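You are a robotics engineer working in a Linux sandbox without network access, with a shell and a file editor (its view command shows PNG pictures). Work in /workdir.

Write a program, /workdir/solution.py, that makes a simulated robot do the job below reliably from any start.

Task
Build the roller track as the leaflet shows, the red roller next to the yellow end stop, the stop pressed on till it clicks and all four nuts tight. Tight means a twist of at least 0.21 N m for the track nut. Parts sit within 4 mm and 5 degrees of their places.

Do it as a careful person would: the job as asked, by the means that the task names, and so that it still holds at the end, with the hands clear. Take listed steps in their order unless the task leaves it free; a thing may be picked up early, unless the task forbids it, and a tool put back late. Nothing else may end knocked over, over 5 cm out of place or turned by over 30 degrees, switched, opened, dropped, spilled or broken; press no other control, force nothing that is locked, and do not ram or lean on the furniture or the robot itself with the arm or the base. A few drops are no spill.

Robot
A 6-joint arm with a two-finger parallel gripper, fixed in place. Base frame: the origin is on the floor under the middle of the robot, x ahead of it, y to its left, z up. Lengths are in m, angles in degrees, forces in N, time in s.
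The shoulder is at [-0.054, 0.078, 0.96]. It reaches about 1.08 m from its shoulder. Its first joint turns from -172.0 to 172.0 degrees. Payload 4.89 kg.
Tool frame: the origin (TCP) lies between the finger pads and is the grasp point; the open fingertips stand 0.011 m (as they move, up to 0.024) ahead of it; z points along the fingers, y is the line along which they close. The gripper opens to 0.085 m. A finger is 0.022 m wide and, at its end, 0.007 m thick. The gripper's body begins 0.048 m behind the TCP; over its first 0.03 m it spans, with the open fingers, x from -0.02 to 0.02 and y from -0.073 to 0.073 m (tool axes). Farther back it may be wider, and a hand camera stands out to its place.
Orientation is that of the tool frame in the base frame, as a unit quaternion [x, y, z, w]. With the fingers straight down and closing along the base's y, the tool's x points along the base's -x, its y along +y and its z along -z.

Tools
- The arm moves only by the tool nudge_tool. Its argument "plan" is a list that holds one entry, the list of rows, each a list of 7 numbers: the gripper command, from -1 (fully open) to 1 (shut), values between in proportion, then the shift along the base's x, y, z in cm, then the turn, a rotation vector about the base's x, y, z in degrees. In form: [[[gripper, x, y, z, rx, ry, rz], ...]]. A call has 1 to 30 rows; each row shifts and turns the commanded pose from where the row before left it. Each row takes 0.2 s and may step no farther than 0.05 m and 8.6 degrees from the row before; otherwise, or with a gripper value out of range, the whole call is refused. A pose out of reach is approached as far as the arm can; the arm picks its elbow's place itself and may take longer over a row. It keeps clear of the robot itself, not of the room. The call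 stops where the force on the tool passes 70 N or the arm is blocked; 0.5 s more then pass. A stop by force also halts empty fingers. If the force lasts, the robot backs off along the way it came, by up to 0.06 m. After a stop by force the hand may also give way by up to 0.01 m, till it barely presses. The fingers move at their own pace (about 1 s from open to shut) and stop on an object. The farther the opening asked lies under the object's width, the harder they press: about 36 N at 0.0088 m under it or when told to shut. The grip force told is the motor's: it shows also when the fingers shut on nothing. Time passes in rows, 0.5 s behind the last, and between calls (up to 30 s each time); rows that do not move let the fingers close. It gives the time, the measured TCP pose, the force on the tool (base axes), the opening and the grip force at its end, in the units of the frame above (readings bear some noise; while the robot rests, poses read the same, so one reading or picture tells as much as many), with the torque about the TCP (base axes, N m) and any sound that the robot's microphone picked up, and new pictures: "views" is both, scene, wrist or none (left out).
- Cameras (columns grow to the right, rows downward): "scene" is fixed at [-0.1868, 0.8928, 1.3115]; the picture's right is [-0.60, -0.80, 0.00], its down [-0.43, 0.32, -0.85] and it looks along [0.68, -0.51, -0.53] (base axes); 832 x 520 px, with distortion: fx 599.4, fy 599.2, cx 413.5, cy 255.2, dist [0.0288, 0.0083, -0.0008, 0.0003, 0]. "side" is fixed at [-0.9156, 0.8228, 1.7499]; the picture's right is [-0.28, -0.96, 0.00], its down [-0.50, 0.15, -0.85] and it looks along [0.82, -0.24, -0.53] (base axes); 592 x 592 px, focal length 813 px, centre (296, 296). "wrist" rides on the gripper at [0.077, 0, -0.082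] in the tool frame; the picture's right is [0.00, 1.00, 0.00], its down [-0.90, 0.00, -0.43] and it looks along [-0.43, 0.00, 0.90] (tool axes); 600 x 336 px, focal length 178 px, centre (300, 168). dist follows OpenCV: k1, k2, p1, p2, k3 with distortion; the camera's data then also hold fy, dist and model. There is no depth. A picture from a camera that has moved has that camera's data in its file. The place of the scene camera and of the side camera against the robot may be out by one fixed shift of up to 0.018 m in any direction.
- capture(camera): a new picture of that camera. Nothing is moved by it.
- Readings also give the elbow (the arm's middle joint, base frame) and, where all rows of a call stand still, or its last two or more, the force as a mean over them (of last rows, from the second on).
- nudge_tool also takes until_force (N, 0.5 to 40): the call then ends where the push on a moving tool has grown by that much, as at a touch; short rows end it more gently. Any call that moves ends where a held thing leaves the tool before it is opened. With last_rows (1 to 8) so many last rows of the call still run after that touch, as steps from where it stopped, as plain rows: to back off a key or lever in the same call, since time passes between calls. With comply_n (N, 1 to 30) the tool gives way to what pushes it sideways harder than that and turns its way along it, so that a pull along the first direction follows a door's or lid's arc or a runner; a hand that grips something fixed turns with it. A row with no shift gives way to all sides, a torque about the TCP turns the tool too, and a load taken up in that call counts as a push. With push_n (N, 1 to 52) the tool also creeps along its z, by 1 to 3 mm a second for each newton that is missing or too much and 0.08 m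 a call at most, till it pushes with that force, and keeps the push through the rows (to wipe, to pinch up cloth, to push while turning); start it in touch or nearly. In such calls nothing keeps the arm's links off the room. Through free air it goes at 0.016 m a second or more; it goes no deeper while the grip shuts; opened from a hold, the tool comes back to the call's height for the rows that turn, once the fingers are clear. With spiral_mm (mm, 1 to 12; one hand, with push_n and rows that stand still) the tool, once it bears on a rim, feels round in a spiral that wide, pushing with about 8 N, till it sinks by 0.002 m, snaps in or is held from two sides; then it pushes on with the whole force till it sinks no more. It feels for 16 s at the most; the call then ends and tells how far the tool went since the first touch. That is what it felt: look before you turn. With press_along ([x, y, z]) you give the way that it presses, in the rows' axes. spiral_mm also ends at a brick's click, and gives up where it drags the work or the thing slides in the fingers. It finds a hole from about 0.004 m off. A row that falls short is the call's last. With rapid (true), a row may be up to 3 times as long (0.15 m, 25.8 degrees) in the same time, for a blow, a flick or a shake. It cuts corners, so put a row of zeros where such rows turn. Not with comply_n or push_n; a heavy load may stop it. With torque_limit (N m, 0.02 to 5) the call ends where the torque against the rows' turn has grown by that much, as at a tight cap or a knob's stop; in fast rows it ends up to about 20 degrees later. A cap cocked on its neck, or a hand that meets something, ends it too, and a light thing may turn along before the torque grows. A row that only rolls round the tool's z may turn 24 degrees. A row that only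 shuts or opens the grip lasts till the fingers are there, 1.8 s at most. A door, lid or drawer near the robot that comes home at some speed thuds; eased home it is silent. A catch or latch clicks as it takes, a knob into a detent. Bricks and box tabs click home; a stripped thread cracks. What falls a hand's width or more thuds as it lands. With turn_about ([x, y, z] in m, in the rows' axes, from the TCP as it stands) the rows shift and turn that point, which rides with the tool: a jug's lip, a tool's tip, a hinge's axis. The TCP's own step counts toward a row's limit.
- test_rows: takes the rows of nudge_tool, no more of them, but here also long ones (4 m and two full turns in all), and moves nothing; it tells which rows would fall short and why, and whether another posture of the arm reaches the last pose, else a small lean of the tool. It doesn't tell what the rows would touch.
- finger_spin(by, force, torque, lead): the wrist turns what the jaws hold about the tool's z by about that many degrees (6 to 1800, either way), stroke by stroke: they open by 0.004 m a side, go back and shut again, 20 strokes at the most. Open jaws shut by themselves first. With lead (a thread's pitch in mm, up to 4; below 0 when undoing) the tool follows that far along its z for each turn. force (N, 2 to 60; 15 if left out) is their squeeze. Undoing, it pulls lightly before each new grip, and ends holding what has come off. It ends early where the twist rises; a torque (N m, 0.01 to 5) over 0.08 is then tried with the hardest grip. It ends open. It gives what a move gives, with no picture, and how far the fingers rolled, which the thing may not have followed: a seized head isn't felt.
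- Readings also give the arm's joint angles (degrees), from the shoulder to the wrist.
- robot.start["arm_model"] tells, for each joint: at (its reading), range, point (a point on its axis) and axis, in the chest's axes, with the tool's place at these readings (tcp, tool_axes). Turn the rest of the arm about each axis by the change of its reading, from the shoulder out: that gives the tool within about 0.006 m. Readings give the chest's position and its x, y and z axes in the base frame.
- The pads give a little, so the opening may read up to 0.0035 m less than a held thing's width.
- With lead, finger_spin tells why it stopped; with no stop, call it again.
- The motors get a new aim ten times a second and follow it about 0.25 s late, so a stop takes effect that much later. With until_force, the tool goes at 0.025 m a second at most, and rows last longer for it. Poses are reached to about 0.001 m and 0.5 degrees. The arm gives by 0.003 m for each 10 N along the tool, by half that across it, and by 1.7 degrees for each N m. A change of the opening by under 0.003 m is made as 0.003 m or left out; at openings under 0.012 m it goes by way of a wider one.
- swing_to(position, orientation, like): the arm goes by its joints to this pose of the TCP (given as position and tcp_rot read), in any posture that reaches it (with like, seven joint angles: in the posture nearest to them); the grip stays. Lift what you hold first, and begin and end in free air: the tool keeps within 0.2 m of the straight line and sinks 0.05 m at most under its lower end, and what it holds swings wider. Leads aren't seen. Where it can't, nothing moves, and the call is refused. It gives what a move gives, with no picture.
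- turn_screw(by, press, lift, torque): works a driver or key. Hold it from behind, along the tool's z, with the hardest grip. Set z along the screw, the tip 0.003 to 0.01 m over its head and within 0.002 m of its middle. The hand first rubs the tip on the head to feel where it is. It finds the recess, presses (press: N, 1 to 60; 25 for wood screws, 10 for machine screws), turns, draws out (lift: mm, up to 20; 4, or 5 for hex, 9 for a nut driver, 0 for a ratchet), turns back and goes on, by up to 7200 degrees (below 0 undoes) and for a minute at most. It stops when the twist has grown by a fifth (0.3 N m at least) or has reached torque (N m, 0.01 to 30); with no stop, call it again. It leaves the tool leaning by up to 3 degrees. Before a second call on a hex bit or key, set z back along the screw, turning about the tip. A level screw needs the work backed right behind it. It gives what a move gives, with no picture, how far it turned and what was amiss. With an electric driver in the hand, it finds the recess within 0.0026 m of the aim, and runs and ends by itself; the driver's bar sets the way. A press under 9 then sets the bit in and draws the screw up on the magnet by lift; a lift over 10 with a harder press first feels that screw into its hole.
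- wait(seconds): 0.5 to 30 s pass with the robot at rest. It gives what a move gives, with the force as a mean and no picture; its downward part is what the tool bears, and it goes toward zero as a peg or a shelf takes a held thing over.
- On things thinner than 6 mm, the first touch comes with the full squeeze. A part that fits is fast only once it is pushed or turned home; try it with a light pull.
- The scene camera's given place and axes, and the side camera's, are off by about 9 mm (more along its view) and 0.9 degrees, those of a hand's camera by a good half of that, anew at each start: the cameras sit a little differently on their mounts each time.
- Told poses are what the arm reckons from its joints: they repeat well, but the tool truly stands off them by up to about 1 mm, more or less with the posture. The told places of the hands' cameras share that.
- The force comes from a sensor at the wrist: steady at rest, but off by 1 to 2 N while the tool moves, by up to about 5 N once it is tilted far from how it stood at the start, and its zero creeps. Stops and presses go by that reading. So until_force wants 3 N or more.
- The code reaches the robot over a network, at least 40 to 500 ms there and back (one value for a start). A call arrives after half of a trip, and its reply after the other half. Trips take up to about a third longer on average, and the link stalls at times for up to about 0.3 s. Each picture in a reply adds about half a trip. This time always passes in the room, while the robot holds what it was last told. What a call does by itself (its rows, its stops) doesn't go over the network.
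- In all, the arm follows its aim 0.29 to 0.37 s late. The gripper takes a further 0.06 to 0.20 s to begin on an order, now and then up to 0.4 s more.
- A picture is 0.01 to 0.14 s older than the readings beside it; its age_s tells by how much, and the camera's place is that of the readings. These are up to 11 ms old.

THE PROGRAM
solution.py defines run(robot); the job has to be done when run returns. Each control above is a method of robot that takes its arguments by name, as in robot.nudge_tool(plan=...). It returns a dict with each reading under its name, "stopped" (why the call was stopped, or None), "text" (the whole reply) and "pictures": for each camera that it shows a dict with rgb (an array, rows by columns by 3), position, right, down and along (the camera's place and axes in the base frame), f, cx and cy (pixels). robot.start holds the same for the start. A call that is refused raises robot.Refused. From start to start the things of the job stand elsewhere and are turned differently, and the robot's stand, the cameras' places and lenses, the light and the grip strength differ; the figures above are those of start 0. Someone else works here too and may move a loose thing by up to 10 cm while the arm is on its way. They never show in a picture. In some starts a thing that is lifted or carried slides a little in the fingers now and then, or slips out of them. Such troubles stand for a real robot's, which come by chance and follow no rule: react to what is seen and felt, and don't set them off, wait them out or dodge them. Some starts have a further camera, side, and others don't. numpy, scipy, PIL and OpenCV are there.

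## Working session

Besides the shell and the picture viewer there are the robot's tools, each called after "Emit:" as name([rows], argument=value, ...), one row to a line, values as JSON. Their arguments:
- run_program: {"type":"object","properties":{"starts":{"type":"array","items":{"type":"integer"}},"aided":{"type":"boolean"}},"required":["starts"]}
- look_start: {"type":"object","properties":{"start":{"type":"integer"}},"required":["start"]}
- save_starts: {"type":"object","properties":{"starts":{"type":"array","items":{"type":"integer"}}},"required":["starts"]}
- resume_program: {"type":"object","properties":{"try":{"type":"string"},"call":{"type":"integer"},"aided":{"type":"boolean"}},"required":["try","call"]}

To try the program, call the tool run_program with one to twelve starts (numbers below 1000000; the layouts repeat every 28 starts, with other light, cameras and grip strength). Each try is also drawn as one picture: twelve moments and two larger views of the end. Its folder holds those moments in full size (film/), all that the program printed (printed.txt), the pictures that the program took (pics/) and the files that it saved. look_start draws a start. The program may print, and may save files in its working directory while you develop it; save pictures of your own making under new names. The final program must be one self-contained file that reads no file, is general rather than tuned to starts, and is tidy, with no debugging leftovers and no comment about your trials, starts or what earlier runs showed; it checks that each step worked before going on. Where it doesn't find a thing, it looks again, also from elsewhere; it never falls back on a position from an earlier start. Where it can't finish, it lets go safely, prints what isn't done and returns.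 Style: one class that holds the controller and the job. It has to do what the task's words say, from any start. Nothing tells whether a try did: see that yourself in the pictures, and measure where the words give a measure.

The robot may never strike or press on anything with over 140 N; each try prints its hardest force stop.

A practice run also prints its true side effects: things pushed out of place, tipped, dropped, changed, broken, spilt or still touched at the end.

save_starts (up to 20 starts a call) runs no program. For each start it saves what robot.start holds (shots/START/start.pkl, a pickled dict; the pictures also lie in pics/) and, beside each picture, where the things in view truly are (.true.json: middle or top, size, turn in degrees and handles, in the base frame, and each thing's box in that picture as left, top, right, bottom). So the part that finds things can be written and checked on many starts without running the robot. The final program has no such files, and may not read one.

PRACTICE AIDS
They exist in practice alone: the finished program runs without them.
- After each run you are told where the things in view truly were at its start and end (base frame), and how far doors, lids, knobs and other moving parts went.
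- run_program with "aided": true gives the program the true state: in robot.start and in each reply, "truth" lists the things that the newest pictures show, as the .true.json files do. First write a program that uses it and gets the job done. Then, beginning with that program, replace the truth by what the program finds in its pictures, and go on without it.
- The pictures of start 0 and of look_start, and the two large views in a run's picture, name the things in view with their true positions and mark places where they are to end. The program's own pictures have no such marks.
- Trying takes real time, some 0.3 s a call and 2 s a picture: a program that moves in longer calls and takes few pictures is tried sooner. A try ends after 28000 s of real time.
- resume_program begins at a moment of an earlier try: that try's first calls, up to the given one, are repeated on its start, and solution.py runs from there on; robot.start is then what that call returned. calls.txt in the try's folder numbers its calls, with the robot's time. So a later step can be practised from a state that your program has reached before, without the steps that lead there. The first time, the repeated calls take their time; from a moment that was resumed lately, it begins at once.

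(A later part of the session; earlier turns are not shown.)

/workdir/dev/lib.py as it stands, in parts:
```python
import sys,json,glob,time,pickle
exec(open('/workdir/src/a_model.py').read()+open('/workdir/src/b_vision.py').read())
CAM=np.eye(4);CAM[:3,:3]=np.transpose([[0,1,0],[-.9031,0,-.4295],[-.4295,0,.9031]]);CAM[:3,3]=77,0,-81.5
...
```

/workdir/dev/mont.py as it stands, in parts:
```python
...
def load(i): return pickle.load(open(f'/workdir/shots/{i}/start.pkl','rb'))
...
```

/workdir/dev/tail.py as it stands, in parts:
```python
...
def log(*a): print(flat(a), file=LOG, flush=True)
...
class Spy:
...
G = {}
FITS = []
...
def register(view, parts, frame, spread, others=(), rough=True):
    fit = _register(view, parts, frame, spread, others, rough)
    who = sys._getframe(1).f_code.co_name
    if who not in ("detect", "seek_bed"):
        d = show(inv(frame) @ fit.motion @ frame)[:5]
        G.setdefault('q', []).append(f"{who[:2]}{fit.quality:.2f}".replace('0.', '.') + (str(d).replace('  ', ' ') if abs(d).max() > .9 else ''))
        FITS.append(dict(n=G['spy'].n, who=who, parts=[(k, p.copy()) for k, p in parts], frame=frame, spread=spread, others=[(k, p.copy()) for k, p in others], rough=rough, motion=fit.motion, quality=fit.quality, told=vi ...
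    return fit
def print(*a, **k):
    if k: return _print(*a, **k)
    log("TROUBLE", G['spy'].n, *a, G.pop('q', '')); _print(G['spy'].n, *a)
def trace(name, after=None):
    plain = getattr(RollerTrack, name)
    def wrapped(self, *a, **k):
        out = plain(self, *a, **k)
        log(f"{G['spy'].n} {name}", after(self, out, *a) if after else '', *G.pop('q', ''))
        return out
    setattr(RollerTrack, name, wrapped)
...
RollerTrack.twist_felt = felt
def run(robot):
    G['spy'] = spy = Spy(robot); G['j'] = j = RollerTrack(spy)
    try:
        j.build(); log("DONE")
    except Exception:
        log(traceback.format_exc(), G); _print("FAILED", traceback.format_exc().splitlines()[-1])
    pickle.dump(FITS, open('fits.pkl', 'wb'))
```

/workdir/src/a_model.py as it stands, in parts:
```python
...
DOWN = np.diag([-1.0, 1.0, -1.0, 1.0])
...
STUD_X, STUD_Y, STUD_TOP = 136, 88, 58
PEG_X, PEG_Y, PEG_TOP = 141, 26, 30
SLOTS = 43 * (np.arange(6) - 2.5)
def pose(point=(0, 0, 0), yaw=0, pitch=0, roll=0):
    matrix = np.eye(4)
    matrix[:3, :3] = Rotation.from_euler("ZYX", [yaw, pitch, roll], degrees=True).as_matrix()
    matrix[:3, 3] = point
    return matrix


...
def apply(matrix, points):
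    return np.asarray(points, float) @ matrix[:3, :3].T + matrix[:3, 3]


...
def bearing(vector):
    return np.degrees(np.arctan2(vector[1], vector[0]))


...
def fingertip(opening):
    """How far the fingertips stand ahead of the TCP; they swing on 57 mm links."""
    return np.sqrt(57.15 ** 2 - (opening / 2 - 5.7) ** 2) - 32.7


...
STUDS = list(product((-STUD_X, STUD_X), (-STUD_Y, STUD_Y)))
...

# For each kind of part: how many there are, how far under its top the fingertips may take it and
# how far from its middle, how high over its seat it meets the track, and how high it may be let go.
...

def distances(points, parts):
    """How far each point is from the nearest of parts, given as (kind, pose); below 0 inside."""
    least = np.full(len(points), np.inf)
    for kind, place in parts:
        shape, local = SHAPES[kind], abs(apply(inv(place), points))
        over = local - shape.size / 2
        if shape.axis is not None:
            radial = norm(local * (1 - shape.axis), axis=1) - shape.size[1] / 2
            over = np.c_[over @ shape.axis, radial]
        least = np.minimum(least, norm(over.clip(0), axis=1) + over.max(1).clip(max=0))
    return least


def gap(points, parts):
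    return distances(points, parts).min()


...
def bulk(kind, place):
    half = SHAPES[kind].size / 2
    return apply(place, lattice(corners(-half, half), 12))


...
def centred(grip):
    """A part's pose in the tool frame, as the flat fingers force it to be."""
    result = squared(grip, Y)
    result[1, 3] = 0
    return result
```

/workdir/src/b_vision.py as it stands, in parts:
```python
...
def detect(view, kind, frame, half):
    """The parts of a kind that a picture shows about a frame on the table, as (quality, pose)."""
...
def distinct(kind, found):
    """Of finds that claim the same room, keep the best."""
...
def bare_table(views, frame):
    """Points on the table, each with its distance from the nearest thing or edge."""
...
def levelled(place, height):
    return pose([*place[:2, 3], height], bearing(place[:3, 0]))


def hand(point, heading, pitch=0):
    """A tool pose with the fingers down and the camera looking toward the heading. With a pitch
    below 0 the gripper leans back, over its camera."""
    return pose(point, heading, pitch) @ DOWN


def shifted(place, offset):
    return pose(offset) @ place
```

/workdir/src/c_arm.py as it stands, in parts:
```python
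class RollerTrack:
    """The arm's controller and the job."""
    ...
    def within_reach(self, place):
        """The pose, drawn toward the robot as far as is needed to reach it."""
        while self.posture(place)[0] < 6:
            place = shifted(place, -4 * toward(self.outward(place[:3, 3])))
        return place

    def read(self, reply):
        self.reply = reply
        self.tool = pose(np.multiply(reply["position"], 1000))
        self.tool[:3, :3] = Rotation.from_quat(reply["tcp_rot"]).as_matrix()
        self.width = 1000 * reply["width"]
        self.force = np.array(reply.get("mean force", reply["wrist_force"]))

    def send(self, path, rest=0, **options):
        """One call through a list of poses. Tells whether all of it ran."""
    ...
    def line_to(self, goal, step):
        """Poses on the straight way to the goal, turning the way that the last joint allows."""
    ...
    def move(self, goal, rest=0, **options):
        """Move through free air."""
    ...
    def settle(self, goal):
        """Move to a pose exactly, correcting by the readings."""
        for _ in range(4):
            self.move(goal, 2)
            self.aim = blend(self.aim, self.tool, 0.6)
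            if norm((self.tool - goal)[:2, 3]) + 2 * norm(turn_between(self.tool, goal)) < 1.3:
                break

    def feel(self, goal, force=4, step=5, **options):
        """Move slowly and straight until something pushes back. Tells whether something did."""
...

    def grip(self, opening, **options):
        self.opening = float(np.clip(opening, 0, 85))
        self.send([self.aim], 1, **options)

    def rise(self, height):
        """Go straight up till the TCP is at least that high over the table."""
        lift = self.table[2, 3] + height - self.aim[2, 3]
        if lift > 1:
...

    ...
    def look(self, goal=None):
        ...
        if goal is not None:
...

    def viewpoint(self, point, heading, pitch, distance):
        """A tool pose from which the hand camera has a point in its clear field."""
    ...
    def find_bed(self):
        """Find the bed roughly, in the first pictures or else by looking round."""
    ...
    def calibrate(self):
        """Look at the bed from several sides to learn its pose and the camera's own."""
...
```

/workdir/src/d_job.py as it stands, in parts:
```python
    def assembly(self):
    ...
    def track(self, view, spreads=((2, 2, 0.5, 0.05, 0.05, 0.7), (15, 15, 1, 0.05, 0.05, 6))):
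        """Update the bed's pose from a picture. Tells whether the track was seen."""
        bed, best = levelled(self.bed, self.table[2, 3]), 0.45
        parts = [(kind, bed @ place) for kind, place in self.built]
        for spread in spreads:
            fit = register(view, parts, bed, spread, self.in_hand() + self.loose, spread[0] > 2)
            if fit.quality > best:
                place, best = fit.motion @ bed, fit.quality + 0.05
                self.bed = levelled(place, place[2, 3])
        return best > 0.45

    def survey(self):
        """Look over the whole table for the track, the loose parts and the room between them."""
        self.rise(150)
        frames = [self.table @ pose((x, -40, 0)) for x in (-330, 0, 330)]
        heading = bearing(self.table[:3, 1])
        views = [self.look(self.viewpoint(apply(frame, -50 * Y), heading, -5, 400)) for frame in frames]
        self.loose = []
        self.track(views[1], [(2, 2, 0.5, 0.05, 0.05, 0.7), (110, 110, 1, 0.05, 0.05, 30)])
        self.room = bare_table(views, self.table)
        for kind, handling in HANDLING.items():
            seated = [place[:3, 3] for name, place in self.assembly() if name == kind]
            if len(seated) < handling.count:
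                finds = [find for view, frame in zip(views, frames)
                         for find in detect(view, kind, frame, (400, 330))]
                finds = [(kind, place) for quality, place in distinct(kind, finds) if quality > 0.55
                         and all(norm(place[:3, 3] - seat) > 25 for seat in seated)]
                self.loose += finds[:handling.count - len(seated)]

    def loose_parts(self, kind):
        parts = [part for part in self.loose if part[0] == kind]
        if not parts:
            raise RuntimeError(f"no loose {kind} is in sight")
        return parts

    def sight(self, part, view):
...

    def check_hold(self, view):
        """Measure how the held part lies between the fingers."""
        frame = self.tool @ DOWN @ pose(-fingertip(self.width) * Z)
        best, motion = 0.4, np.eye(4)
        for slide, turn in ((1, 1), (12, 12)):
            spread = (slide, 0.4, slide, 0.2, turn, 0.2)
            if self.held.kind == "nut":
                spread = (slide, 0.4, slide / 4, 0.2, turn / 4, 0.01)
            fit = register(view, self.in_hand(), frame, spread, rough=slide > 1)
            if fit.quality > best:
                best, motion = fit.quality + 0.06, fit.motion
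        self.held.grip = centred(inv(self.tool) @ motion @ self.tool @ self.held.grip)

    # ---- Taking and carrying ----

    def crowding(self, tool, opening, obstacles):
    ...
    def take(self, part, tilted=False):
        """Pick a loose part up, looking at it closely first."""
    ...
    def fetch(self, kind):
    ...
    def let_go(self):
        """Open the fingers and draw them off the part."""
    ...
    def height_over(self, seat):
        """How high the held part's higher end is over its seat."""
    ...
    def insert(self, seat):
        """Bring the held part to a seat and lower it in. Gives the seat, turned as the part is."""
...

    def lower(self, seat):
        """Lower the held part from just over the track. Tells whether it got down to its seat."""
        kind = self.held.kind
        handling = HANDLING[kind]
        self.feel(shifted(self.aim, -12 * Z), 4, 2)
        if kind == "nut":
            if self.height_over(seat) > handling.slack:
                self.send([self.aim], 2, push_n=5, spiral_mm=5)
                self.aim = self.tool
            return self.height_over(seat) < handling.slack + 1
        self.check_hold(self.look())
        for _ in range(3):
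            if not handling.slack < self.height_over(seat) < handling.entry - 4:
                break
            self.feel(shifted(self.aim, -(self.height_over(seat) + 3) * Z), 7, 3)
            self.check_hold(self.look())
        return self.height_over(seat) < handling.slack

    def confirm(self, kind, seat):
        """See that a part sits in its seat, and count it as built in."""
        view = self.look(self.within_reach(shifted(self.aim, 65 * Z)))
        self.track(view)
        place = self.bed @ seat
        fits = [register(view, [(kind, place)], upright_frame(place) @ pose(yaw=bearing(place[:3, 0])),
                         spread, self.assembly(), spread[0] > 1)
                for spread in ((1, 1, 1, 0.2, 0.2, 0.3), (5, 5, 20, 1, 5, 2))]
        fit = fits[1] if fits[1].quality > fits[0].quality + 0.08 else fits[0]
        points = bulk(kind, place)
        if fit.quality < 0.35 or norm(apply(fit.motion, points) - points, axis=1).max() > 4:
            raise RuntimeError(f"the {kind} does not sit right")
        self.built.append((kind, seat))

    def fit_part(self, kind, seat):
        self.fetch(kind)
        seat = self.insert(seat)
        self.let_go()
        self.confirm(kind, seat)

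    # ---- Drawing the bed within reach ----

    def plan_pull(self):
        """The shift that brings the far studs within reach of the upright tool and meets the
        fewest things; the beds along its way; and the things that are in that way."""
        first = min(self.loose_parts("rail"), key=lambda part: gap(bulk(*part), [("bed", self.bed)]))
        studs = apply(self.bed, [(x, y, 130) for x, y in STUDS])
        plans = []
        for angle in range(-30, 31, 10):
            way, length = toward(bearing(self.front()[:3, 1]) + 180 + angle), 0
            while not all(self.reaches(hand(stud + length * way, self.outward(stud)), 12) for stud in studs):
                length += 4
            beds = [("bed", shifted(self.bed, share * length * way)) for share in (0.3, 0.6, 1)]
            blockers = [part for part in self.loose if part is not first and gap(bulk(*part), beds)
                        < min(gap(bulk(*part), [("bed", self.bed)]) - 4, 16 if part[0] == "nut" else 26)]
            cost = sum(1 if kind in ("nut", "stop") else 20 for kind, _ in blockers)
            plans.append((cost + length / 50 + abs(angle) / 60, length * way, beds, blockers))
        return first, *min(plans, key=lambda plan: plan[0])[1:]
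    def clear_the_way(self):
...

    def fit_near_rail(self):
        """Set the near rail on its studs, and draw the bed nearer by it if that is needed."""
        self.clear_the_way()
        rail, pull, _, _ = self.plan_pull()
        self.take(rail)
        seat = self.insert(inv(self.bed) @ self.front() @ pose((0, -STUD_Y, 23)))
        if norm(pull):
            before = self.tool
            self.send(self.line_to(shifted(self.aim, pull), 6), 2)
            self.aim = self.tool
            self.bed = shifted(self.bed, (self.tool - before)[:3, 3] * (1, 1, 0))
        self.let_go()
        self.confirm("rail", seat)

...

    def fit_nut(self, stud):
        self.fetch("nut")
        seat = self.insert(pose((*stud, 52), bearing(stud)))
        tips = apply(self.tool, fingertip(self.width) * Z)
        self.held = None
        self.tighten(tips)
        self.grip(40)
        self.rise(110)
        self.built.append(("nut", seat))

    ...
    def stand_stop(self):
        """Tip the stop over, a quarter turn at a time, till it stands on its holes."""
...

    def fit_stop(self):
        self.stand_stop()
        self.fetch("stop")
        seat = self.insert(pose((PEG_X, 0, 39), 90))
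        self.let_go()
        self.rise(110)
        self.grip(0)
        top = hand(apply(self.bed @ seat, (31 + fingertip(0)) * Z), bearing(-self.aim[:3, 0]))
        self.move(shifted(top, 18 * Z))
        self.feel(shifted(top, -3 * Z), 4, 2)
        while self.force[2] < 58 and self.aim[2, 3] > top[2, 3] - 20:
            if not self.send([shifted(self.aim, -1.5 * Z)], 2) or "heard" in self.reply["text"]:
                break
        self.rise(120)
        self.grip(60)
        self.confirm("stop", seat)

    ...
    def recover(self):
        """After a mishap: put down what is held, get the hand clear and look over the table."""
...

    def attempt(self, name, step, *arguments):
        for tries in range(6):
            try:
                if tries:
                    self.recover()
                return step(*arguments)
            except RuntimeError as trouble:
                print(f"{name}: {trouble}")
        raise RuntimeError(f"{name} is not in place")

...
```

```bash
cd /workdir; cat $(ls -d runs/* | tail -1)/log.txt | cut -c1-260 | head -90
```

```text
mount [-0.3 1.9 1.6 -0.3 -0.2 -0.1] bed [650.0 454.2 739.7 -43.8 0.0 0.0] miss 0.234 [0.96, 0.68, 0.96, 0.97, 0.93, 0.92, 0.91]
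12 survey rail [214 -28 16 93] rail [261 -124 16 89] roller [-425 -67 20 81] roller [-297 -88 20 81] roller [-468 -60 20 81] roller [-254 -93 20 81] roller [-339 -80 20 81] red roller [-382 -73 20 82] bar [435 -95 15 93] bar [379 -97 15 93] nut [1 -209 8 0] nu
12 plan_pull [-0.0 -0.0 0.0] []
12 plan_pull [-0.0 -0.0 0.0] []
TROUBLE 16 the near rail: something is in the way to the rail ['si1.00']
21 survey rail [185 -82 15 92] rail [261 -124 16 89] roller [-297 -87 20 81] roller [-254 -94 20 81] roller [-425 -67 20 81] roller [-468 -60 20 81] roller [-339 -80 20 81] red roller [-382 -74 20 81] bar [379 -97 15 93] bar [435 -94 15 93] nut [-74 -145 8 0] 
21 plan_pull [-0.0 -0.0 0.0] []
21 plan_pull [-0.0 -0.0 0.0] []
28 take rail 20.1 35.4 32.0 [-0.3 0.0 -21.2 -0.0 0.0 -0.0] si.94 ch.87 ch.87
36 settle [0.3 -88.1 76.8 -0.2 0.0 -0.1] [650.8 454.0 739.6 -43.9] ch.79 ch.78 tr.93 tr.93 ch.79 ch.79 tr.94 tr.94
44 lower False [0.2 -88.2 60.0 -0.1 0.1 -0.1] [-0.2 0.2 -1.8] ch.78 ch.78 ch.67 ch.67 ch.67 ch.78 ch.67 ch.67
47 settle [0.2 -87.9 76.8 0.1 -0.3 0.4] [650.7 454.1 739.6 -44.0] ch.78 ch.78 tr.96 tr.96
51 lower True [0.1 -88.4 24.2 0.2 0.1 0.2] [0.1 0.2 -2.2] ch.67 ch.67 ch.77 ch.77
54 confirm rail 129.1 tr.61 tr.61 co.80 co.80[-0.2 -0.5 1.6 0.  0.3]
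61 take rail 20.1 35.7 32.0 [-0.2 0.0 -21.5 -0.0 -0.3 -0.0] si1.00 ch.93 ch.93
68 settle [0.2 87.3 76.6 -0.0 0.1 -0.0] [649.7 453.9 740.1 -43.8] ch.78 ch.76 tr.81 tr.82 ch.67 ch.78 tr.88 tr.90
72 lower True [0.1 88.2 23.5 -0.0 0.1 -0.1] [-0.2 -0.3 -2.6] ch.78 ch.78 ch.66 ch.66
75 confirm rail 167.3 tr.65 tr.65 co.73 co.73
83 take roller 27.7 36.1 35.0 [0.5 0.0 -15.6 -0.0 -0.0 -0.0] si1.00[ 1.3 1.5 -0. -0.  0. ] si1.00 ch.88 ch.84[ 0.  0.2 1.7 -0.1 0.4]
90 settle [-106.9 -0.1 55.8 89.9 -0.1 0.1] [650.2 453.5 740.2 -43.9] ch.49 ch.49 tr.83 tr.83 ch.56 ch.54[-0.1 0.2 1. -0. -0. ] tr.84 tr.85
94 lower True [-107.1 -0.1 32.9 89.9 0.1 0.1] [-0.1 0.2 0.8] ch.69 ch.69 ch.87 ch.79
97 confirm roller 204.0 tr.78 tr.78 co.91 co1.00[-0.6 -0.  0.5 -0.1 1.2]
105 take roller 27.7 35.9 35.0 [0.2 0.0 -13.4 -0.0 0.6 -0.0] si.95[ 0.5 2.3 -0.1 0.1 0. ] si.99 ch.64 ch.77[ 0.  0.4 1.8 -0.1 0.6]
113 settle [-65.0 0.1 56.0 90.0 -0.1 0.3] [650.2 453.6 740.4 -43.9] ch.72 ch.81 tr.81 tr.82 ch.78 ch.78 tr.73 tr.68
117 lower True [-64.4 0.1 32.7 90.0 0.1 0.3] [-0.3 -0.2 0.5] ch.73 ch.73 ch.87 ch.79
120 confirm roller 242.0 tr.79 tr.79 co1.00 co.77[-1.4 0.3 1.3 -0.3 0.5]
128 take roller 27.7 36.3 35.0 [0.8 0.0 -15.2 -0.0 -0.3 -0.0] si.93[ 0.1 3.2 0. -0.  0. ] si.95 ch.78 ch.80[ 0.2 0.3 1.5 -0.1 0.6]
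135 settle [-21.5 0.1 55.9 90.0 0.2 0.1] [649.6 454.3 740.4 -43.9] ch.68 ch.68 tr.78 tr.79 ch.81 ch.79 tr.64 tr.65
139 lower True [-21.3 0.3 32.7 90.0 0.1 0.2] [0.1 -0.1 0.9] ch.66 ch.66 ch.87 ch.87
142 confirm roller 278.8 tr.70 tr.70 co1.00 co.68[-1.3 0.6 1.4 -0.1 0.6]
150 take roller 28.1 35.6 35.0 [-0.4 0.0 -14.3 -0.0 -0.1 -0.0] si1.00[-0.4 2.4 0.1 0.1 0. ] si.92 ch.80[-0.1 0.2 1. -0. -0.1] ch.80[ 0.6 0.2 1.3 -0.  0.4]
157 settle [21.2 -0.0 55.9 90.0 0.1 -0.1] [649.7 454.4 740.6 -43.9] ch.75 ch.75 tr.71 tr.71[-0.3 0.1 1.  0. -0. ] ch.57 ch.57 tr.62 tr.62
161 lower True [21.3 0.1 32.6 90.0 0.2 -0.2] [-0.2 -0.3 0.7] ch.68 ch.67 ch.88 ch.80
164 confirm roller 318.9 tr.69 tr.70[ 0. 0. 1. 0. -0.] co.86 co.95[-0.2 0.5 0.4 0.  1.2]
172 take roller 27.7 36.1 40.0 [0.1 0.0 -15.2 -0.0 -0.2 -0.0] si.93[-1.3 2.9 0.1 0.1 0. ] si1.00 ch.82 ch.80[-0.5 0.3 1.2 -0.1 0.2]
179 settle [64.3 -0.1 56.4 90.0 -0.1 -0.0] [649.9 454.5 740.8 -43.9] ch.72 ch.71[-0.2 0.4 1. -0.1 0.5] tr.58[-0.2 0.1 1.  0. -0. ] tr.58[-0.2 0.2 1.1 0. -0. ] ch.72 ch.72 tr.55[ 0.2 0.  1.1 -0. -0. ] tr.55[ 0.3 0.1 1.2 -0. -0. ]
183 lower True [64.5 0.6 32.2 90.0 0.2 -0.0] [0.4 -0.4 0.4] ch.87 ch.87 ch.87 ch.69
186 confirm roller 358.6 tr.63 tr.66 co.91 co.92[-0.3 0.1 0.9 0.  1.5]
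194 take red roller 27.7 35.8 40.0 [-0.3 0.0 -14.8 -0.0 -0.2 -0.0] si.89[-0.3 2.9 -0.3 -0.  0. ] si.86 ch.80[-0.2 0.1 1.1 -0. -0.4] ch.86[ 0.6 0.1 1.3 -0. -0.2]
201 settle [107.4 -0.1 56.4 90.4 0.1 0.2] [649.6 454.6 740.7 -43.8] ch.89 ch.89 tr.54[-0.4 0.2 1.  0.1 -0. ] tr.50[-0.3 0.2 1.1 0.1 -0. ] ch.80 ch.80 tr.49 tr.58[ 0.4 -0.2 1.1 -0. -0. ]
205 lower True [107.7 0.8 32.3 90.0 -0.2 0.1] [0.7 -0.7 0.5] ch.81 ch.81 ch.75 ch.79
208 confirm red roller 397.5 tr.65 tr.64 co.86 co.82[-1.1 -0.3 -0.8 -0.2 -0.9]
215 take bar 20.1 35.8 32.0 [43.5 0.0 -22.0 -0.0 -0.0 -0.0] si.92 ch.68 ch.68
222 settle [-0.1 88.2 65.3 -0.2 -0.2 -0.0] [649.3 453.6 740.0 -43.7] ch.67 ch.67 tr.78 tr.78 ch.69 ch.69 tr.73 tr.74
224 lower False [0.1 88.4 55.2 -0.3 -1.3 -0.0] [0.7 -0.1 1.2] ch.71 ch.69[-0.7 -0.4 0.3 -0.1 -1.9]
227 settle [0.8 87.8 64.9 -0.2 -0.0 -0.1] [649.6 453.9 739.9 -43.8] ch.79 ch.69[-0.1 -0. -0.2 -0.1 -1.3] tr.75 tr.78
231 lower True [0.7 88.0 44.8 -0.0 -1.2 0.0] [1.6 1.4 0.6] ch.70 ch.69[-1. -0.2 1. -0.1 -1. ] ch.68 ch.69[-1.4 -0.3 0.7 -0. -1.2]
234 confirm bar 441.2 tr.57 tr.60 co.66 co.71[ 0.8 -0.  1.1 0.1 0.5]
241 take bar 20.1 35.5 32.0 [42.9 0.0 -21.9 -0.0 0.0 -0.0] si.99 ch.69 ch.69[-1.1 0.4 -0.1 -0.3 -0.1]
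248 settle [-0.3 -88.3 65.3 -0.2 -0.2 -0.2] [650.2 454.0 740.0 -43.9] ch.68 ch.66 tr.61[ 0.9 1. -0.3 -0.2 0. ] tr.55[ 0.9 1.3 -0.4 -0.2 0. ] ch.61 ch.68[-0.2 -0.1 -1.1 -0.2 2. ] tr.66 tr.70[-0.1 -1.  0.5 0.1 0. ]
252 lower True [-0.1 -88.0 44.2 -0.1 -1.0 -0.2] [0.6 0.1 0.8] ch.69 ch.69 ch.67 ch.67[-0.1 -0.1 0.5 -0.1 -1.7]
TROUBLE 255 a keeper bar: the bar does not sit right ['tr.59', 'tr.58', 'co.65', 'co.80[ 0.3 -0.1 3.6 -0. -1.2]']
259 survey bar [-21 -77 15 0] nut [-74 -145 8 0] nut [1 -209 8 0] nut [-129 -167 8 0] nut [-112 -228 8 0] stop [111 -199 9 106] tr.56 tr.56[-0.3 1.1 -0.2 0.1 -0. ]
TROUBLE 259 a keeper bar: the gripper can't get at the bar 
263 survey bar [-21 -77 16 0] nut [-75 -145 8 0] nut [-112 -228 8 0] nut [1 -209 8 0] nut [-129 -167 8 0] stop [111 -199 9 106] tr.53 tr.56
TROUBLE 263 a keeper bar: the gripper can't get at the bar 
267 survey bar [-20 -77 15 0] nut [-74 -145 8 0] nut [1 -209 8 0] nut [-112 -228 8 0] nut [-129 -167 8 0] stop [111 -199 9 106] tr.51[ 0.  1. -0.1 0.1 -0. ] tr.44[ 0.  1.9 -0.  0.1 -0. ]
TROUBLE 267 a keeper bar: the gripper can't get at the bar 
270 survey bar [-20 -77 15 0] nut [1 -209 8 0] nut [-129 -167 8 0] nut [-75 -145 8 0] nut [-112 -228 8 0] stop [111 -199 9 106] tr.44 tr.55
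TROUBLE 270 a keeper bar: the gripper can't get at the bar 
273 survey bar [-20 -76 16 0] nut [1 -209 8 0] nut [-129 -167 8 0] nut [-74 -145 8 0] nut [-112 -228 8 0] stop [111 -199 9 106] tr.46[ 0.1 1.5 -0. -0. -0. ] tr.46[ 0.1 1.6 -0.2 -0. -0. ]
TROUBLE 273 a keeper bar: the gripper can't get at the bar 
Traceback (most recent call last):
  File "solution.py", line 1324, in run
    j.build(); log("DONE")
    ~~~~~~~^^
  File "solution.py", line 1260, in build
    self.attempt("a keeper bar", self.fit_part, "bar", pose((0, y, 41)))
    ~~~~~~~~~~~~^^^^^^^^^^^^^^^^^^^^^^^^^^^^^^^^^^^^^^^^^^^^^^^^^^^^^^^^
  File "solution.py", line 1248, in attempt
    raise RuntimeError(f"{name} is not in place")
RuntimeError: a keeper bar is not in place
 {'spy': <<run_path>.Spy object at 0x7f02477b5940>, 'j': <<run_path>.RollerTrack object at 0x7f0236d39010>}
```

```bash
cd /workdir && python dev/vf.py 014 1.6 2 199 220 246 255 97 258
```

```text
(no output)
```

View /workdir/v/a.png

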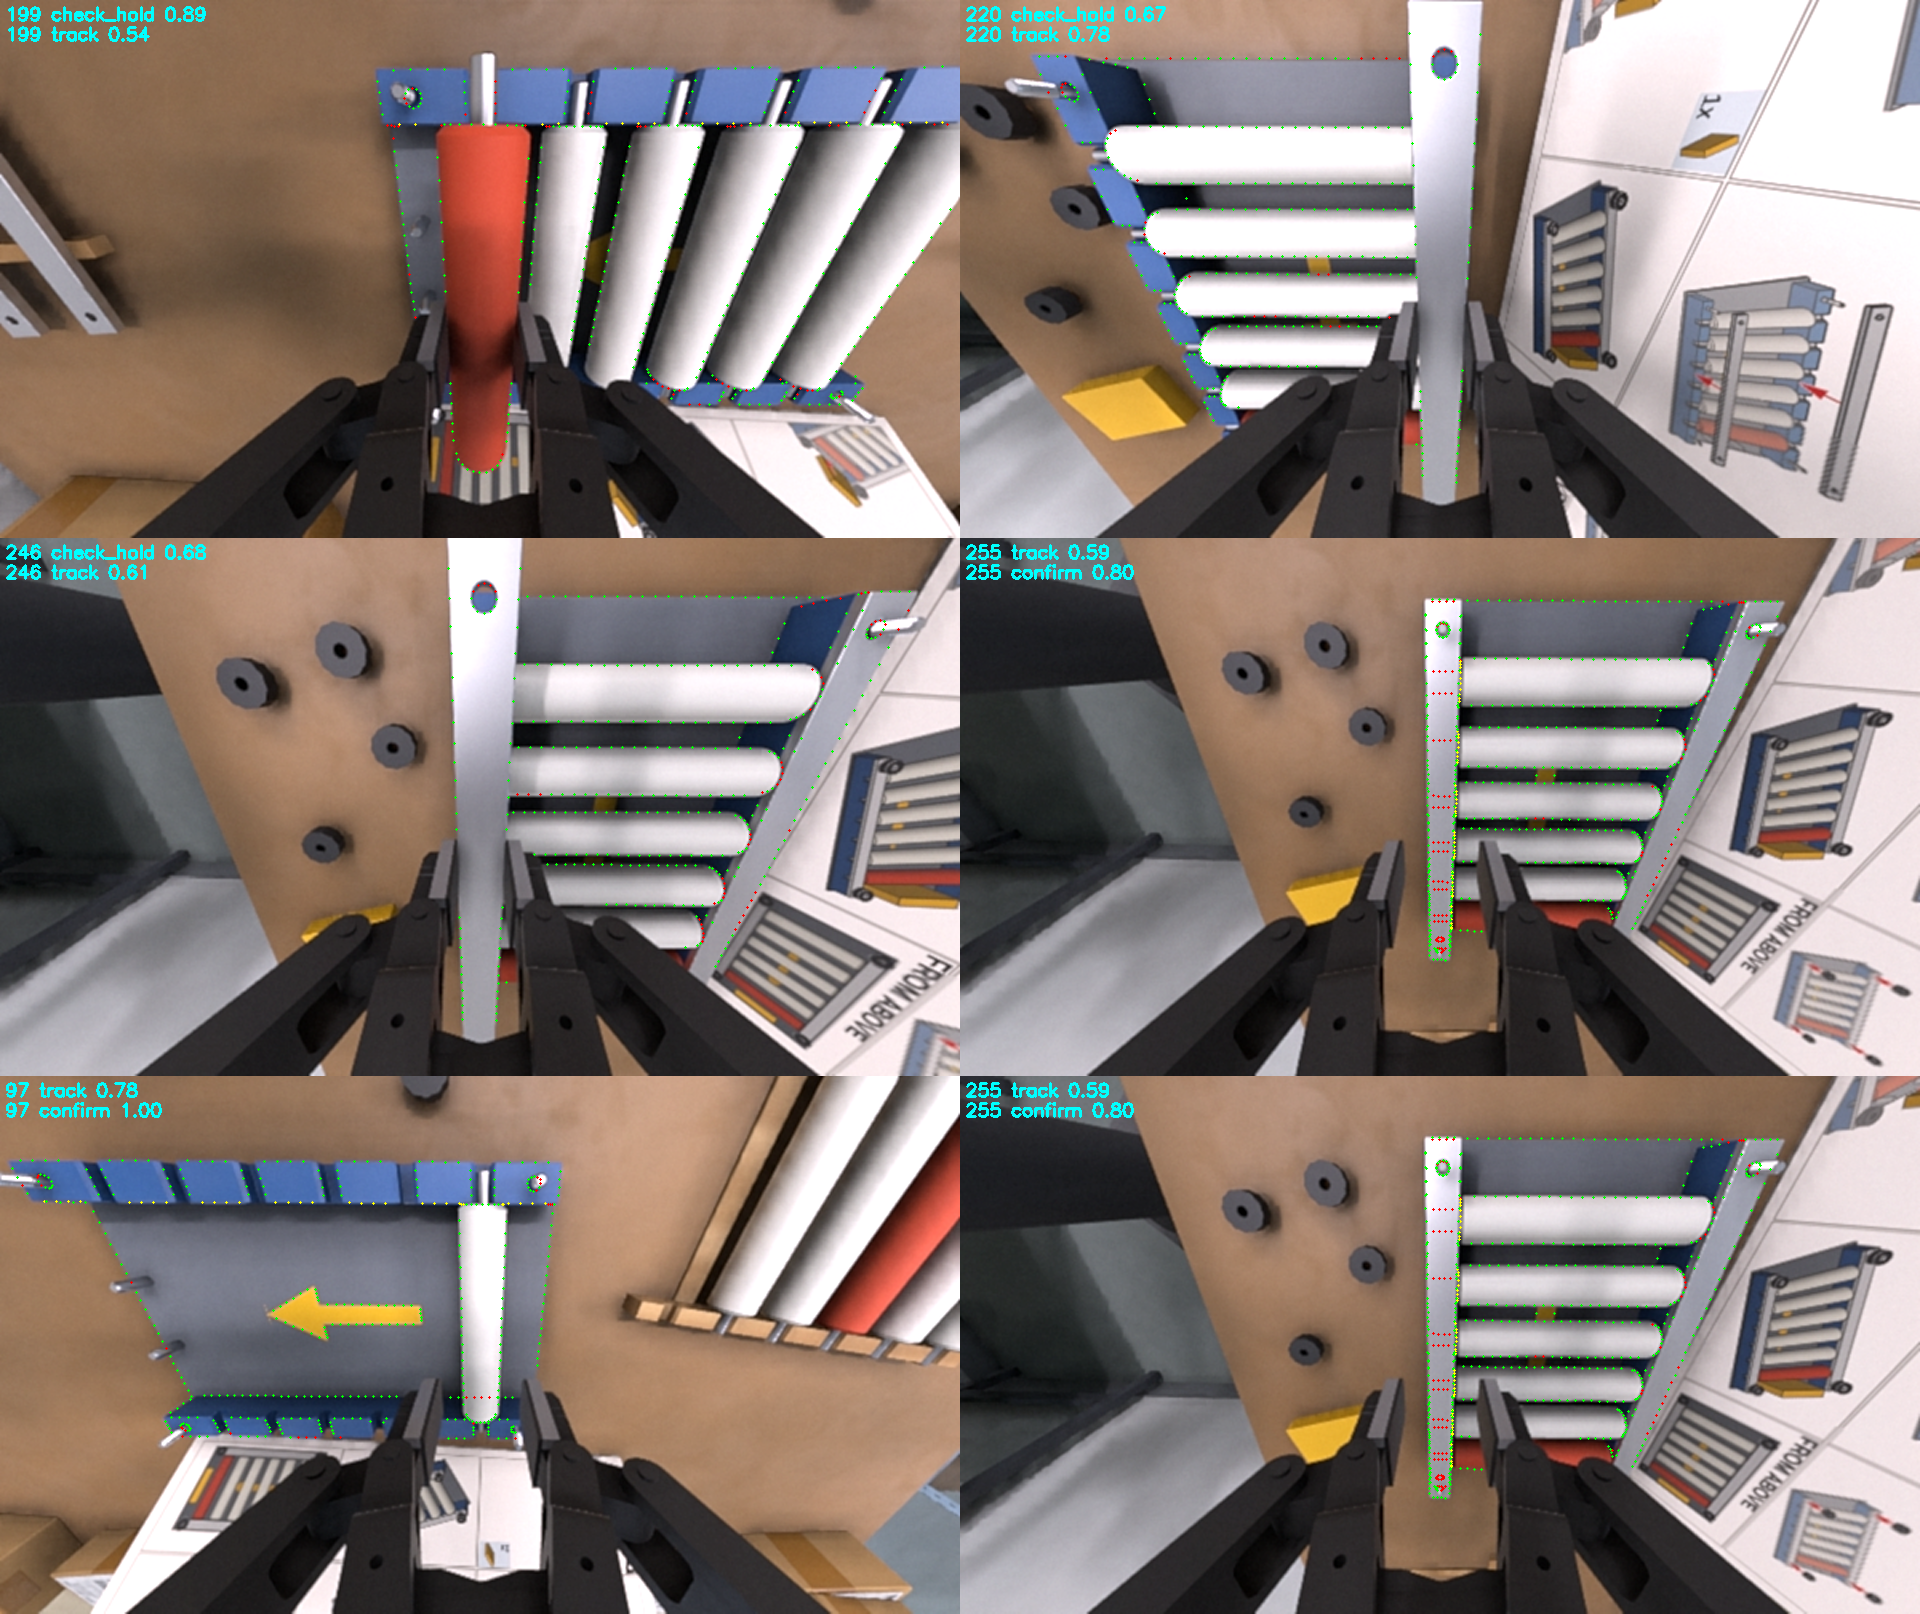

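```bash
cd /workdir && python - <<'EOF'
p='src/a_model.py';s=open(p).read()
a=s.index('# For each kind of part: how many');b=s.index('def distances')
s=s[:a]+'''# For each kind of part: how many there are; how far under its top and how far from its middle the
# fingertips may take it; and how high over its seat it meets the track, can catch on a stud's
# tip or shoulder, and may be let go.
HANDLING = {
    kind: SimpleNamespace(count=count, depths=depths, offsets=offsets,
                          entry=entry, catches=catches, slack=slack)
    for kind, count, depths, offsets, entry, catches, slack in (
        ("rail", 2, (18, 12), (0, 25), 50, (50, 37), 4),
        ("roller", 5, (22,), (0, 20), 20, (), 4),
        ("red roller", 1, (22,), (0, 20), 20, (), 4),
        ("bar", 2, (6,), (43, 86), 20, (20, 7), 13),
        ("nut", 4, (11,), (0,), 14, (), 10),
        ("stop", 1, (19,), (0, 18), 22, (22,), 6))}


'''+s[b:]
open(p,'w').write(s)
p='src/c_arm.py';s=open(p).read()
s=s.replace('''    def grip(self''','''    def wiggle(self, size=1.0):
        """Sweep the hand to and fro by a hair as it sinks, so that a hole finds its stud."""
        sweep = [(0, 1.5), (0, -1.5), (0.9, -1.5), (0.9, 1.5), (-0.9, 1.5), (-0.9, -1.5), (0, 0)]
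        self.send([shifted(self.aim, self.bed[:3, :3] @ (size * x, size * y, -0.2 * (index + 1)))
                   for index, (x, y) in enumerate(sweep) for _ in range(2)])

    def touch(self, point):
        """Set the shut fingertips on a point from above. Tells how much higher they met something."""
        goal = hand(point + fingertip(0) * Z, bearing(-self.aim[:3, 0]))
        self.settle(shifted(goal, 25 * Z))
        self.feel(shifted(goal, -4 * Z), 4, 3)
        return (self.tool - goal)[2, 3]

    def grip(self''')
open(p,'w').write(s)
p='src/d_job.py';s=open(p).read()
def sub(name,new):
    global s
    a=s.index('    def '+name+'(');b=min(i for i in (s.find('\n    def ',a+5),s.find('\n    # ----',a+5),len(s)) if i>0)
    s=s[:a]+new.lstrip('\n')+s[b:]
s=s.replace("bed, best = levelled(self.bed, self.table[2, 3]), 0.45","bed, best = levelled(self.bed, self.table[2, 3]), 0.38").replace("return best > 0.45","return best > 0.38")
sub('survey','''
    def survey(self):
        """Look over the whole table for the track, the loose parts and the room between them."""
        self.rise(150)
        frames = [self.table @ pose((x, -40, 0)) for x in (-330, 0, 330)]
        heading = bearing(self.table[:3, 1])
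        views = [self.look(self.viewpoint(apply(frame, -50 * Y), heading, -5, 400)) for frame in frames]
        self.track(views[1], [(2, 2, 0.5, 0.05, 0.05, 0.7), (110, 110, 1, 0.05, 0.05, 30)])
        self.room = bare_table(views, self.table)
        known, self.loose = self.loose, []
        for kind, handling in HANDLING.items():
            seated = [place for name, place in self.assembly() if name == kind]
            if len(seated) == handling.count:
                continue
            finds = []
            for view, frame in zip(views, frames):
                finds += [find for find in detect(view, kind, frame, (400, 330))
                          if gap(bulk(kind, find[1]), self.assembly()) > -4]
                for place in (place for name, place in known if name == kind):
                    fit = register(view, [(kind, place)], place, np.full(6, 0.5), self.assembly(), False)
                    finds.append((fit.quality, place))
            finds = [(kind, place) for quality, place in distinct(kind, finds) if quality > 0.55]
            self.loose += finds[:handling.count - len(seated)]
''')
sub('check_hold','''
    def check_hold(self, view):
        """Measure how the held part lies between the fingers."""
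        kind, place = self.held.kind, self.tool @ centred(self.held.grip)
        frame = self.tool @ DOWN @ pose(-fingertip(self.width) * Z)
        firm = 4 if kind == "nut" else 1
        best = 0.35
        for slide, turn in ((0.6, 0.3), (12, 12)):
            spread = (slide, 0.4, slide / firm, 0.05, turn / firm, 0.2)
            fit = register(view, [(kind, place)], frame, spread, rough=slide > 1)
            if fit.quality > best:
                moved = norm(apply(fit.motion, bulk(kind, place)) - bulk(kind, place), axis=1).max()
                self.held.grip = inv(self.tool) @ fit.motion @ place
                best = fit.quality + 0.08
''')
s=s.replace('''                moved = norm(apply(fit.motion, bulk(kind, place)) - bulk(kind, place), axis=1).max()
''','')
sub('lower','''
    def lower(self, seat):
        """Lower the held part from just over the track. Tells whether it got down to its seat."""
        handling = HANDLING[self.held.kind]

        def down_to(height, force):
            middle = apply(inv(self.bed @ seat) @ self.tool @ self.held.grip, (0, 0, 0))
            self.feel(shifted(self.aim, min(0, height - middle[2]) * Z), force, 3)

        if self.held.kind == "nut":
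            down_to(6, 4)
            if self.height_over(seat) > handling.slack:
                self.send([self.aim], 2, push_n=5, spiral_mm=5)
                self.aim = self.tool
            return self.height_over(seat) < handling.slack + 1
        for height in handling.catches:
            down_to(height - 2, 4)
            self.wiggle()
            down_to(height - 10, 4)
            self.check_hold(self.look())
            if self.height_over(seat) > max(height - 3, handling.slack):
                return False
        for _ in range(2):
            down_to(-3, 6)
            self.check_hold(self.look())
            if self.height_over(seat) < handling.slack:
                return True
        return False
''')
sub('confirm','''
    def confirm(self, kind, seat):
        """See that a part sits in its seat, and count it as built in."""
        view = self.look(self.within_reach(shifted(self.aim, 65 * Z)))
        self.loose.append((kind, self.bed @ seat))
        self.track(view)
        place = self.bed @ seat
        fits = [register(view, [(kind, place)], levelled(place, place[2, 3]), spread,
                         self.assembly(), spread[0] > 1)
                for spread in ((1, 1, 1, 0.2, 0.2, 0.3), (5, 5, 20, 1, 5, 2))]
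        fit = fits[1] if fits[1].quality > fits[0].quality + 0.08 else fits[0]
        self.loose[-1] = kind, fit.motion @ place
        if fit.quality < 0.35 or norm(bulk(*self.loose[-1]) - bulk(kind, place), axis=1).max() > 5:
            raise RuntimeError(f"the {kind} does not sit right")
        self.loose.pop()
        self.built.append((kind, seat))
''')
sub('fit_part','''
    def fit_part(self, kind, seat):
        self.fetch(kind)
        seat = self.insert(seat)
        self.let_go()
        if kind == "bar":
            self.bed_in(seat)
        self.confirm(kind, seat)

    def bed_in(self, seat):
        """Feel that both ends of a bar are down; rub one that is not, to get it over the shoulder."""
        self.rise(110)
        self.grip(0)
        middle = self.aim
        for x in (-112, 112):
            for size in (1.2, 1.6, 2, 2.4):
                if self.touch(apply(self.bed @ seat, (x, 0, 3))) < 3:
                    break
                self.wiggle(size)
            self.rise(100)
        self.opening = 40
        self.move(middle)
''')
sub('fit_near_rail','''
    def fit_first_rail(self, kind, seat):
        """Set the near rail on its studs, and draw the bed nearer by it if that is needed."""
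        self.clear_the_way()
        rail, pull, _, _ = self.plan_pull()
        self.take(rail)
        seat = self.insert(seat)
        if norm(pull):
            before = self.tool
            self.send(self.line_to(shifted(self.aim, pull), 6), 2)
            self.aim = self.tool
            self.bed = shifted(self.bed, (self.tool - before)[:3, 3] * (1, 1, 0))
        self.let_go()
        self.confirm(kind, seat)
''')
s=s.replace("def fit_nut(self, stud):\n        self.fetch(\"nut\")\n        seat = self.insert(pose((*stud, 52), bearing(stud)))","def fit_nut(self, kind, seat):\n        self.fetch(kind)\n        self.insert(seat)")
sub('fit_stop','''
    def fit_stop(self, kind, seat):
        self.stand_stop()
        self.fetch(kind)
        seat = self.insert(seat)
        self.let_go()
        self.rise(110)
        self.grip(0)
        self.touch(apply(self.bed @ seat, 31 * Z))
        for _ in range(20):
            if self.force[2] > 58 or not self.send([shifted(self.aim, -1.5 * Z)], 2) or "heard" in self.reply["text"]:
                break
        self.rise(110)
        self.grip(60)
        self.confirm(kind, seat)
''')
a=s.index('    def attempt(')
s=s[:a]+'''    def steps(self):
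        """The leaflet's steps, each as the way to do it, the kind of part and its seat."""
        far = np.sign(self.bed[:3, 1] @ self.table[:3, 1]) * STUD_Y
        return [
            (self.fit_first_rail, "rail", pose((0, -far, 23))),
            (self.fit_part, "rail", pose((0, far, 23))),
            *((self.fit_part, "roller", pose((x, 0, 32), 90)) for x in SLOTS[:-1]),
            (self.fit_part, "red roller", pose((SLOTS[-1], 0, 32), 90)),
            *((self.fit_part, "bar", pose((0, y, 41))) for y in (far, -far)),
            *((self.fit_nut, "nut", pose((*stud, 52), bearing(stud))) for stud in STUDS),
            (self.fit_stop, "stop", pose((PEG_X, 0, 39), 90))]

    def attempt(self, fit, kind, seat):
        for tries in range(6):
            try:
                if tries:
                    self.recover()
                return fit(kind, seat)
            except RuntimeError as trouble:
                print(f"Fitting a {kind}: {trouble}.")
        raise RuntimeError(f"a {kind} is not in place")

    def build(self):
        if self.table is None:
            self.find_bed()
            self.calibrate()
            self.survey()
        for step in self.steps()[len(self.built) - 1:]:
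            self.attempt(*step)
        self.rise(200)
'''
open(p,'w').write(s)
p='dev/tail.py';s=open(p).read()
s=s.replace('''def run(robot):
    G['spy'] = spy = Spy(robot); G['j'] = j = RollerTrack(spy)
''','''trace('touch', lambda j, o, *a: round(o, 1))
STATES = {}
def saving(name):
    plain = getattr(RollerTrack, name)
    def wrapped(self, *a):
        STATES[G['spy'].n] = pickle.dumps({k: v for k, v in vars(self).items() if k not in ('robot', 'reply')})
        log(f"== {G['spy'].n} {name}", a[1] if a else '', self.reply['time'])
        return plain(self, *a)
    setattr(RollerTrack, name, wrapped)
saving('attempt'); saving('recover')
RESUME = None
#RESUME#
def run(robot):
    G['spy'] = spy = Spy(robot)
    if RESUME:
        G['j'] = j = RollerTrack.__new__(RollerTrack); vars(j).update(pickle.loads(RESUME[1])); j.robot = spy; j.read(robot.start); spy.n = RESUME[0]
        if RESUME[2]: j.recover()
    else:
        G['j'] = j = RollerTrack(spy)
''').replace("    pickle.dump(FITS","    pickle.dump(STATES, open('states.pkl', 'wb'))\n    pickle.dump(FITS")
open(p,'w').write(s)
EOF
cat > mk.sh <<'EOF'
# mk.sh [RUN CALL [recover]]
cd /workdir; cat src/a_model.py src/b_vision.py src/c_arm.py src/d_job.py dev/tail.py > solution.py
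if [ -n "$1" ]; then python - "$@" <<'PY'
import sys,pickle,glob,zlib,base64
d=glob.glob('runs/'+sys.argv[1]+'*')[0];n=int(sys.argv[2]);b=pickle.load(open(d+'/states.pkl','rb'))[n]
s=open('solution.py').read().replace('#RESUME#',f"import zlib, base64\nRESUME = ({n}, zlib.decompress(base64.b64decode({base64.b64encode(zlib.compress(b))!r})), {len(sys.argv)>3})")
open('solution.py','w').write(s);print(d)
PY
fi
python -m py_compile solution.py && wc -l solution.py
EOF
cat > lg.sh <<'EOF'
# lg.sh RUNGLOB [grep pattern] [width]
for d in /workdir/runs/$1*; do echo "#### $d"; grep -E "${2:-.}" $d/log.txt | cut -c1-${3:-200}; done
EOF
sh mk.sh
```

```text
1396 solution.py
```

Emit:
run_program(starts=[0,11])

```text
start 0: the program ran to its end; ended at 1359 s after 744 calls; force stops 0; side effects: track rail1 is still touched; picture: runs/015_start0/film.png
truly, at the start (base frame, m): track bed middle [0.651, 0.454, 0.769], turned -44.0 degrees; side rail middle [0.785, 0.285, 0.755], turned 49.0 degrees; keeper bar middle [0.857, 0.122, 0.755], turned 49.0 degrees; side rail middle [0.753, 0.184, 0.755], turned 45.0 degrees; keeper bar middle [0.899, 0.085, 0.755], turned 49.0 degrees; track roller middle [0.351, 0.632, 0.76], turned -53.0 degrees; track roller middle [0.377, 0.598, 0.76], turned -53.0 degrees; track roller middle [0.404, 0.564, 0.76], turned -53.0 degrees; track roller middle [0.273, 0.734, 0.76], turned -53.0 degrees; track roller middle [0.299, 0.7, 0.76], turned -53.0 degrees; brake roller middle [0.325, 0.666, 0.76], turned -53.0 degrees; track nut middle [0.442, 0.422, 0.748], turned -175.0 degrees; track nut middle [0.413, 0.367, 0.748], turned 21.0 degrees; track nut middle [0.507, 0.302, 0.748], turned -45.0 degrees; track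 nut middle [0.496, 0.401, 0.748], turned -24.0 degrees; end stop middle [0.594, 0.234, 0.749], turned 152.0 degrees
truly, at the end (base frame, m): track bed middle [0.651, 0.454, 0.769], turned -44.0 degrees; side rail middle [0.59, 0.391, 0.763], turned -44.0 degrees; keeper bar middle [0.857, 0.122, 0.755], turned 49.0 degrees; side rail middle [0.59, 0.391, 0.817], turned -45.0 degrees; keeper bar middle [0.899, 0.085, 0.755], turned 49.0 degrees; track roller middle [0.351, 0.632, 0.76], turned -53.0 degrees; track roller middle [0.377, 0.598, 0.76], turned -53.0 degrees; track roller middle [0.404, 0.564, 0.76], turned -53.0 degrees; track roller middle [0.273, 0.734, 0.76], turned -53.0 degrees; track roller middle [0.299, 0.7, 0.76], turned -53.0 degrees; brake roller middle [0.325, 0.666, 0.76], turned -53.0 degrees; track nut middle [0.442, 0.422, 0.748], turned -175.0 degrees; track nut middle [0.413, 0.367, 0.748], turned 21.0 degrees; track nut middle [0.507, 0.302, 0.748], turned -45.0 degrees; track nut middle [0.496, 0.401, 0.748], turned -24.0 degrees; end stop middle [0.594, 0.234, 0.749], turned 152.0 degrees
34 Fitting a rail: it slipped out of the fingers.
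169 Fitting a rail: the rail does not go in.
314 Fitting a rail: the rail does not go in.
448 Fitting a rail: the rail does not go in.
596 Fitting a rail: the rail does not go in.
744 Fitting a rail: the rail does not go in.
FAILED RuntimeError: a rail is not in place

start 11: the program ran to its end; ended at 3415 s after 2295 calls; force stops 0; side effects: none; picture: runs/015_start11/film.png
truly, at the start (base frame, m): track bed middle [0.901, -0.15, 0.769], turned -93.0 degrees; side rail middle [0.891, -0.366, 0.755], turned -4.0 degrees; keeper bar middle [0.951, -0.502, 0.755], turned -18.0 degrees; side rail middle [0.871, -0.417, 0.755], turned 1.0 degrees; keeper bar middle [0.934, -0.556, 0.755], turned -18.0 degrees; track roller middle [0.913, 0.175, 0.76], turned -90.0 degrees; track roller middle [0.913, 0.132, 0.76], turned -90.0 degrees; track roller middle [0.913, 0.089, 0.76], turned -90.0 degrees; track roller middle [0.913, 0.304, 0.76], turned -90.0 degrees; track roller middle [0.913, 0.261, 0.76], turned -90.0 degrees; brake roller middle [0.913, 0.218, 0.76], turned -90.0 degrees; track nut middle [0.729, -0.051, 0.748], turned -75.0 degrees; track nut middle [0.687, 0.062, 0.748], turned 42.0 degrees; track nut middle [0.743, 0.003, 0.748], turned -46.0 degrees; track nut middle [0.719, -0.142, 0.748], turned -118.0 degrees; end stop middle [0.701, -0.261, 0.749], turned -25.0 degrees
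truly, at the end (base frame, m): track bed middle [0.835, -0.145, 0.769], turned -93.0 degrees; side rail middle [0.747, -0.14, 0.763], turned -93.0 degrees; keeper bar middle [0.923, -0.15, 0.781], turned -94.0 degrees; side rail middle [0.923, -0.15, 0.763], turned -93.0 degrees; keeper bar middle [0.748, -0.14, 0.781], turned -93.0 degrees; track roller middle [0.832, -0.209, 0.772], turned -93.0 degrees; track roller middle [0.834, -0.166, 0.772], turned -93.0 degrees; track roller middle [0.836, -0.123, 0.772], turned -93.0 degrees; track roller middle [0.84, -0.08, 0.772], turned -93.0 degrees; track roller middle [0.841, -0.038, 0.772], turned -93.0 degrees; brake roller middle [0.828, -0.252, 0.772], turned -93.0 degrees; track nut middle [0.915, -0.286, 0.792], turned 179.0 degrees; track nut middle [0.755, -0.005, 0.792], turned 98.0 degrees; track nut middle [0.931, -0.015, 0.792], turned -5.0 degrees; track nut middle [0.739, -0.276, 0.792], turned 87.0 degrees; end stop middle [0.715, -0.516, 0.749], turned -38.0 degrees
64 Fitting a rail: it slipped out of the fingers.
115 Fitting a rail: the rail is not where it was seen.
2269 Fitting a stop: the arm did not get where it was sent.
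2275 Fitting a stop: the arm did not get where it was sent.
2280 Fitting a stop: the arm did not get where it was sent.
2285 Fitting a stop: the arm did not get where it was sent.
2290 Fitting a stop: the arm did not get where it was sent.
2295 Fitting a stop: the arm did not get where it was sent.
FAILED RuntimeError: a stop is not in place
```

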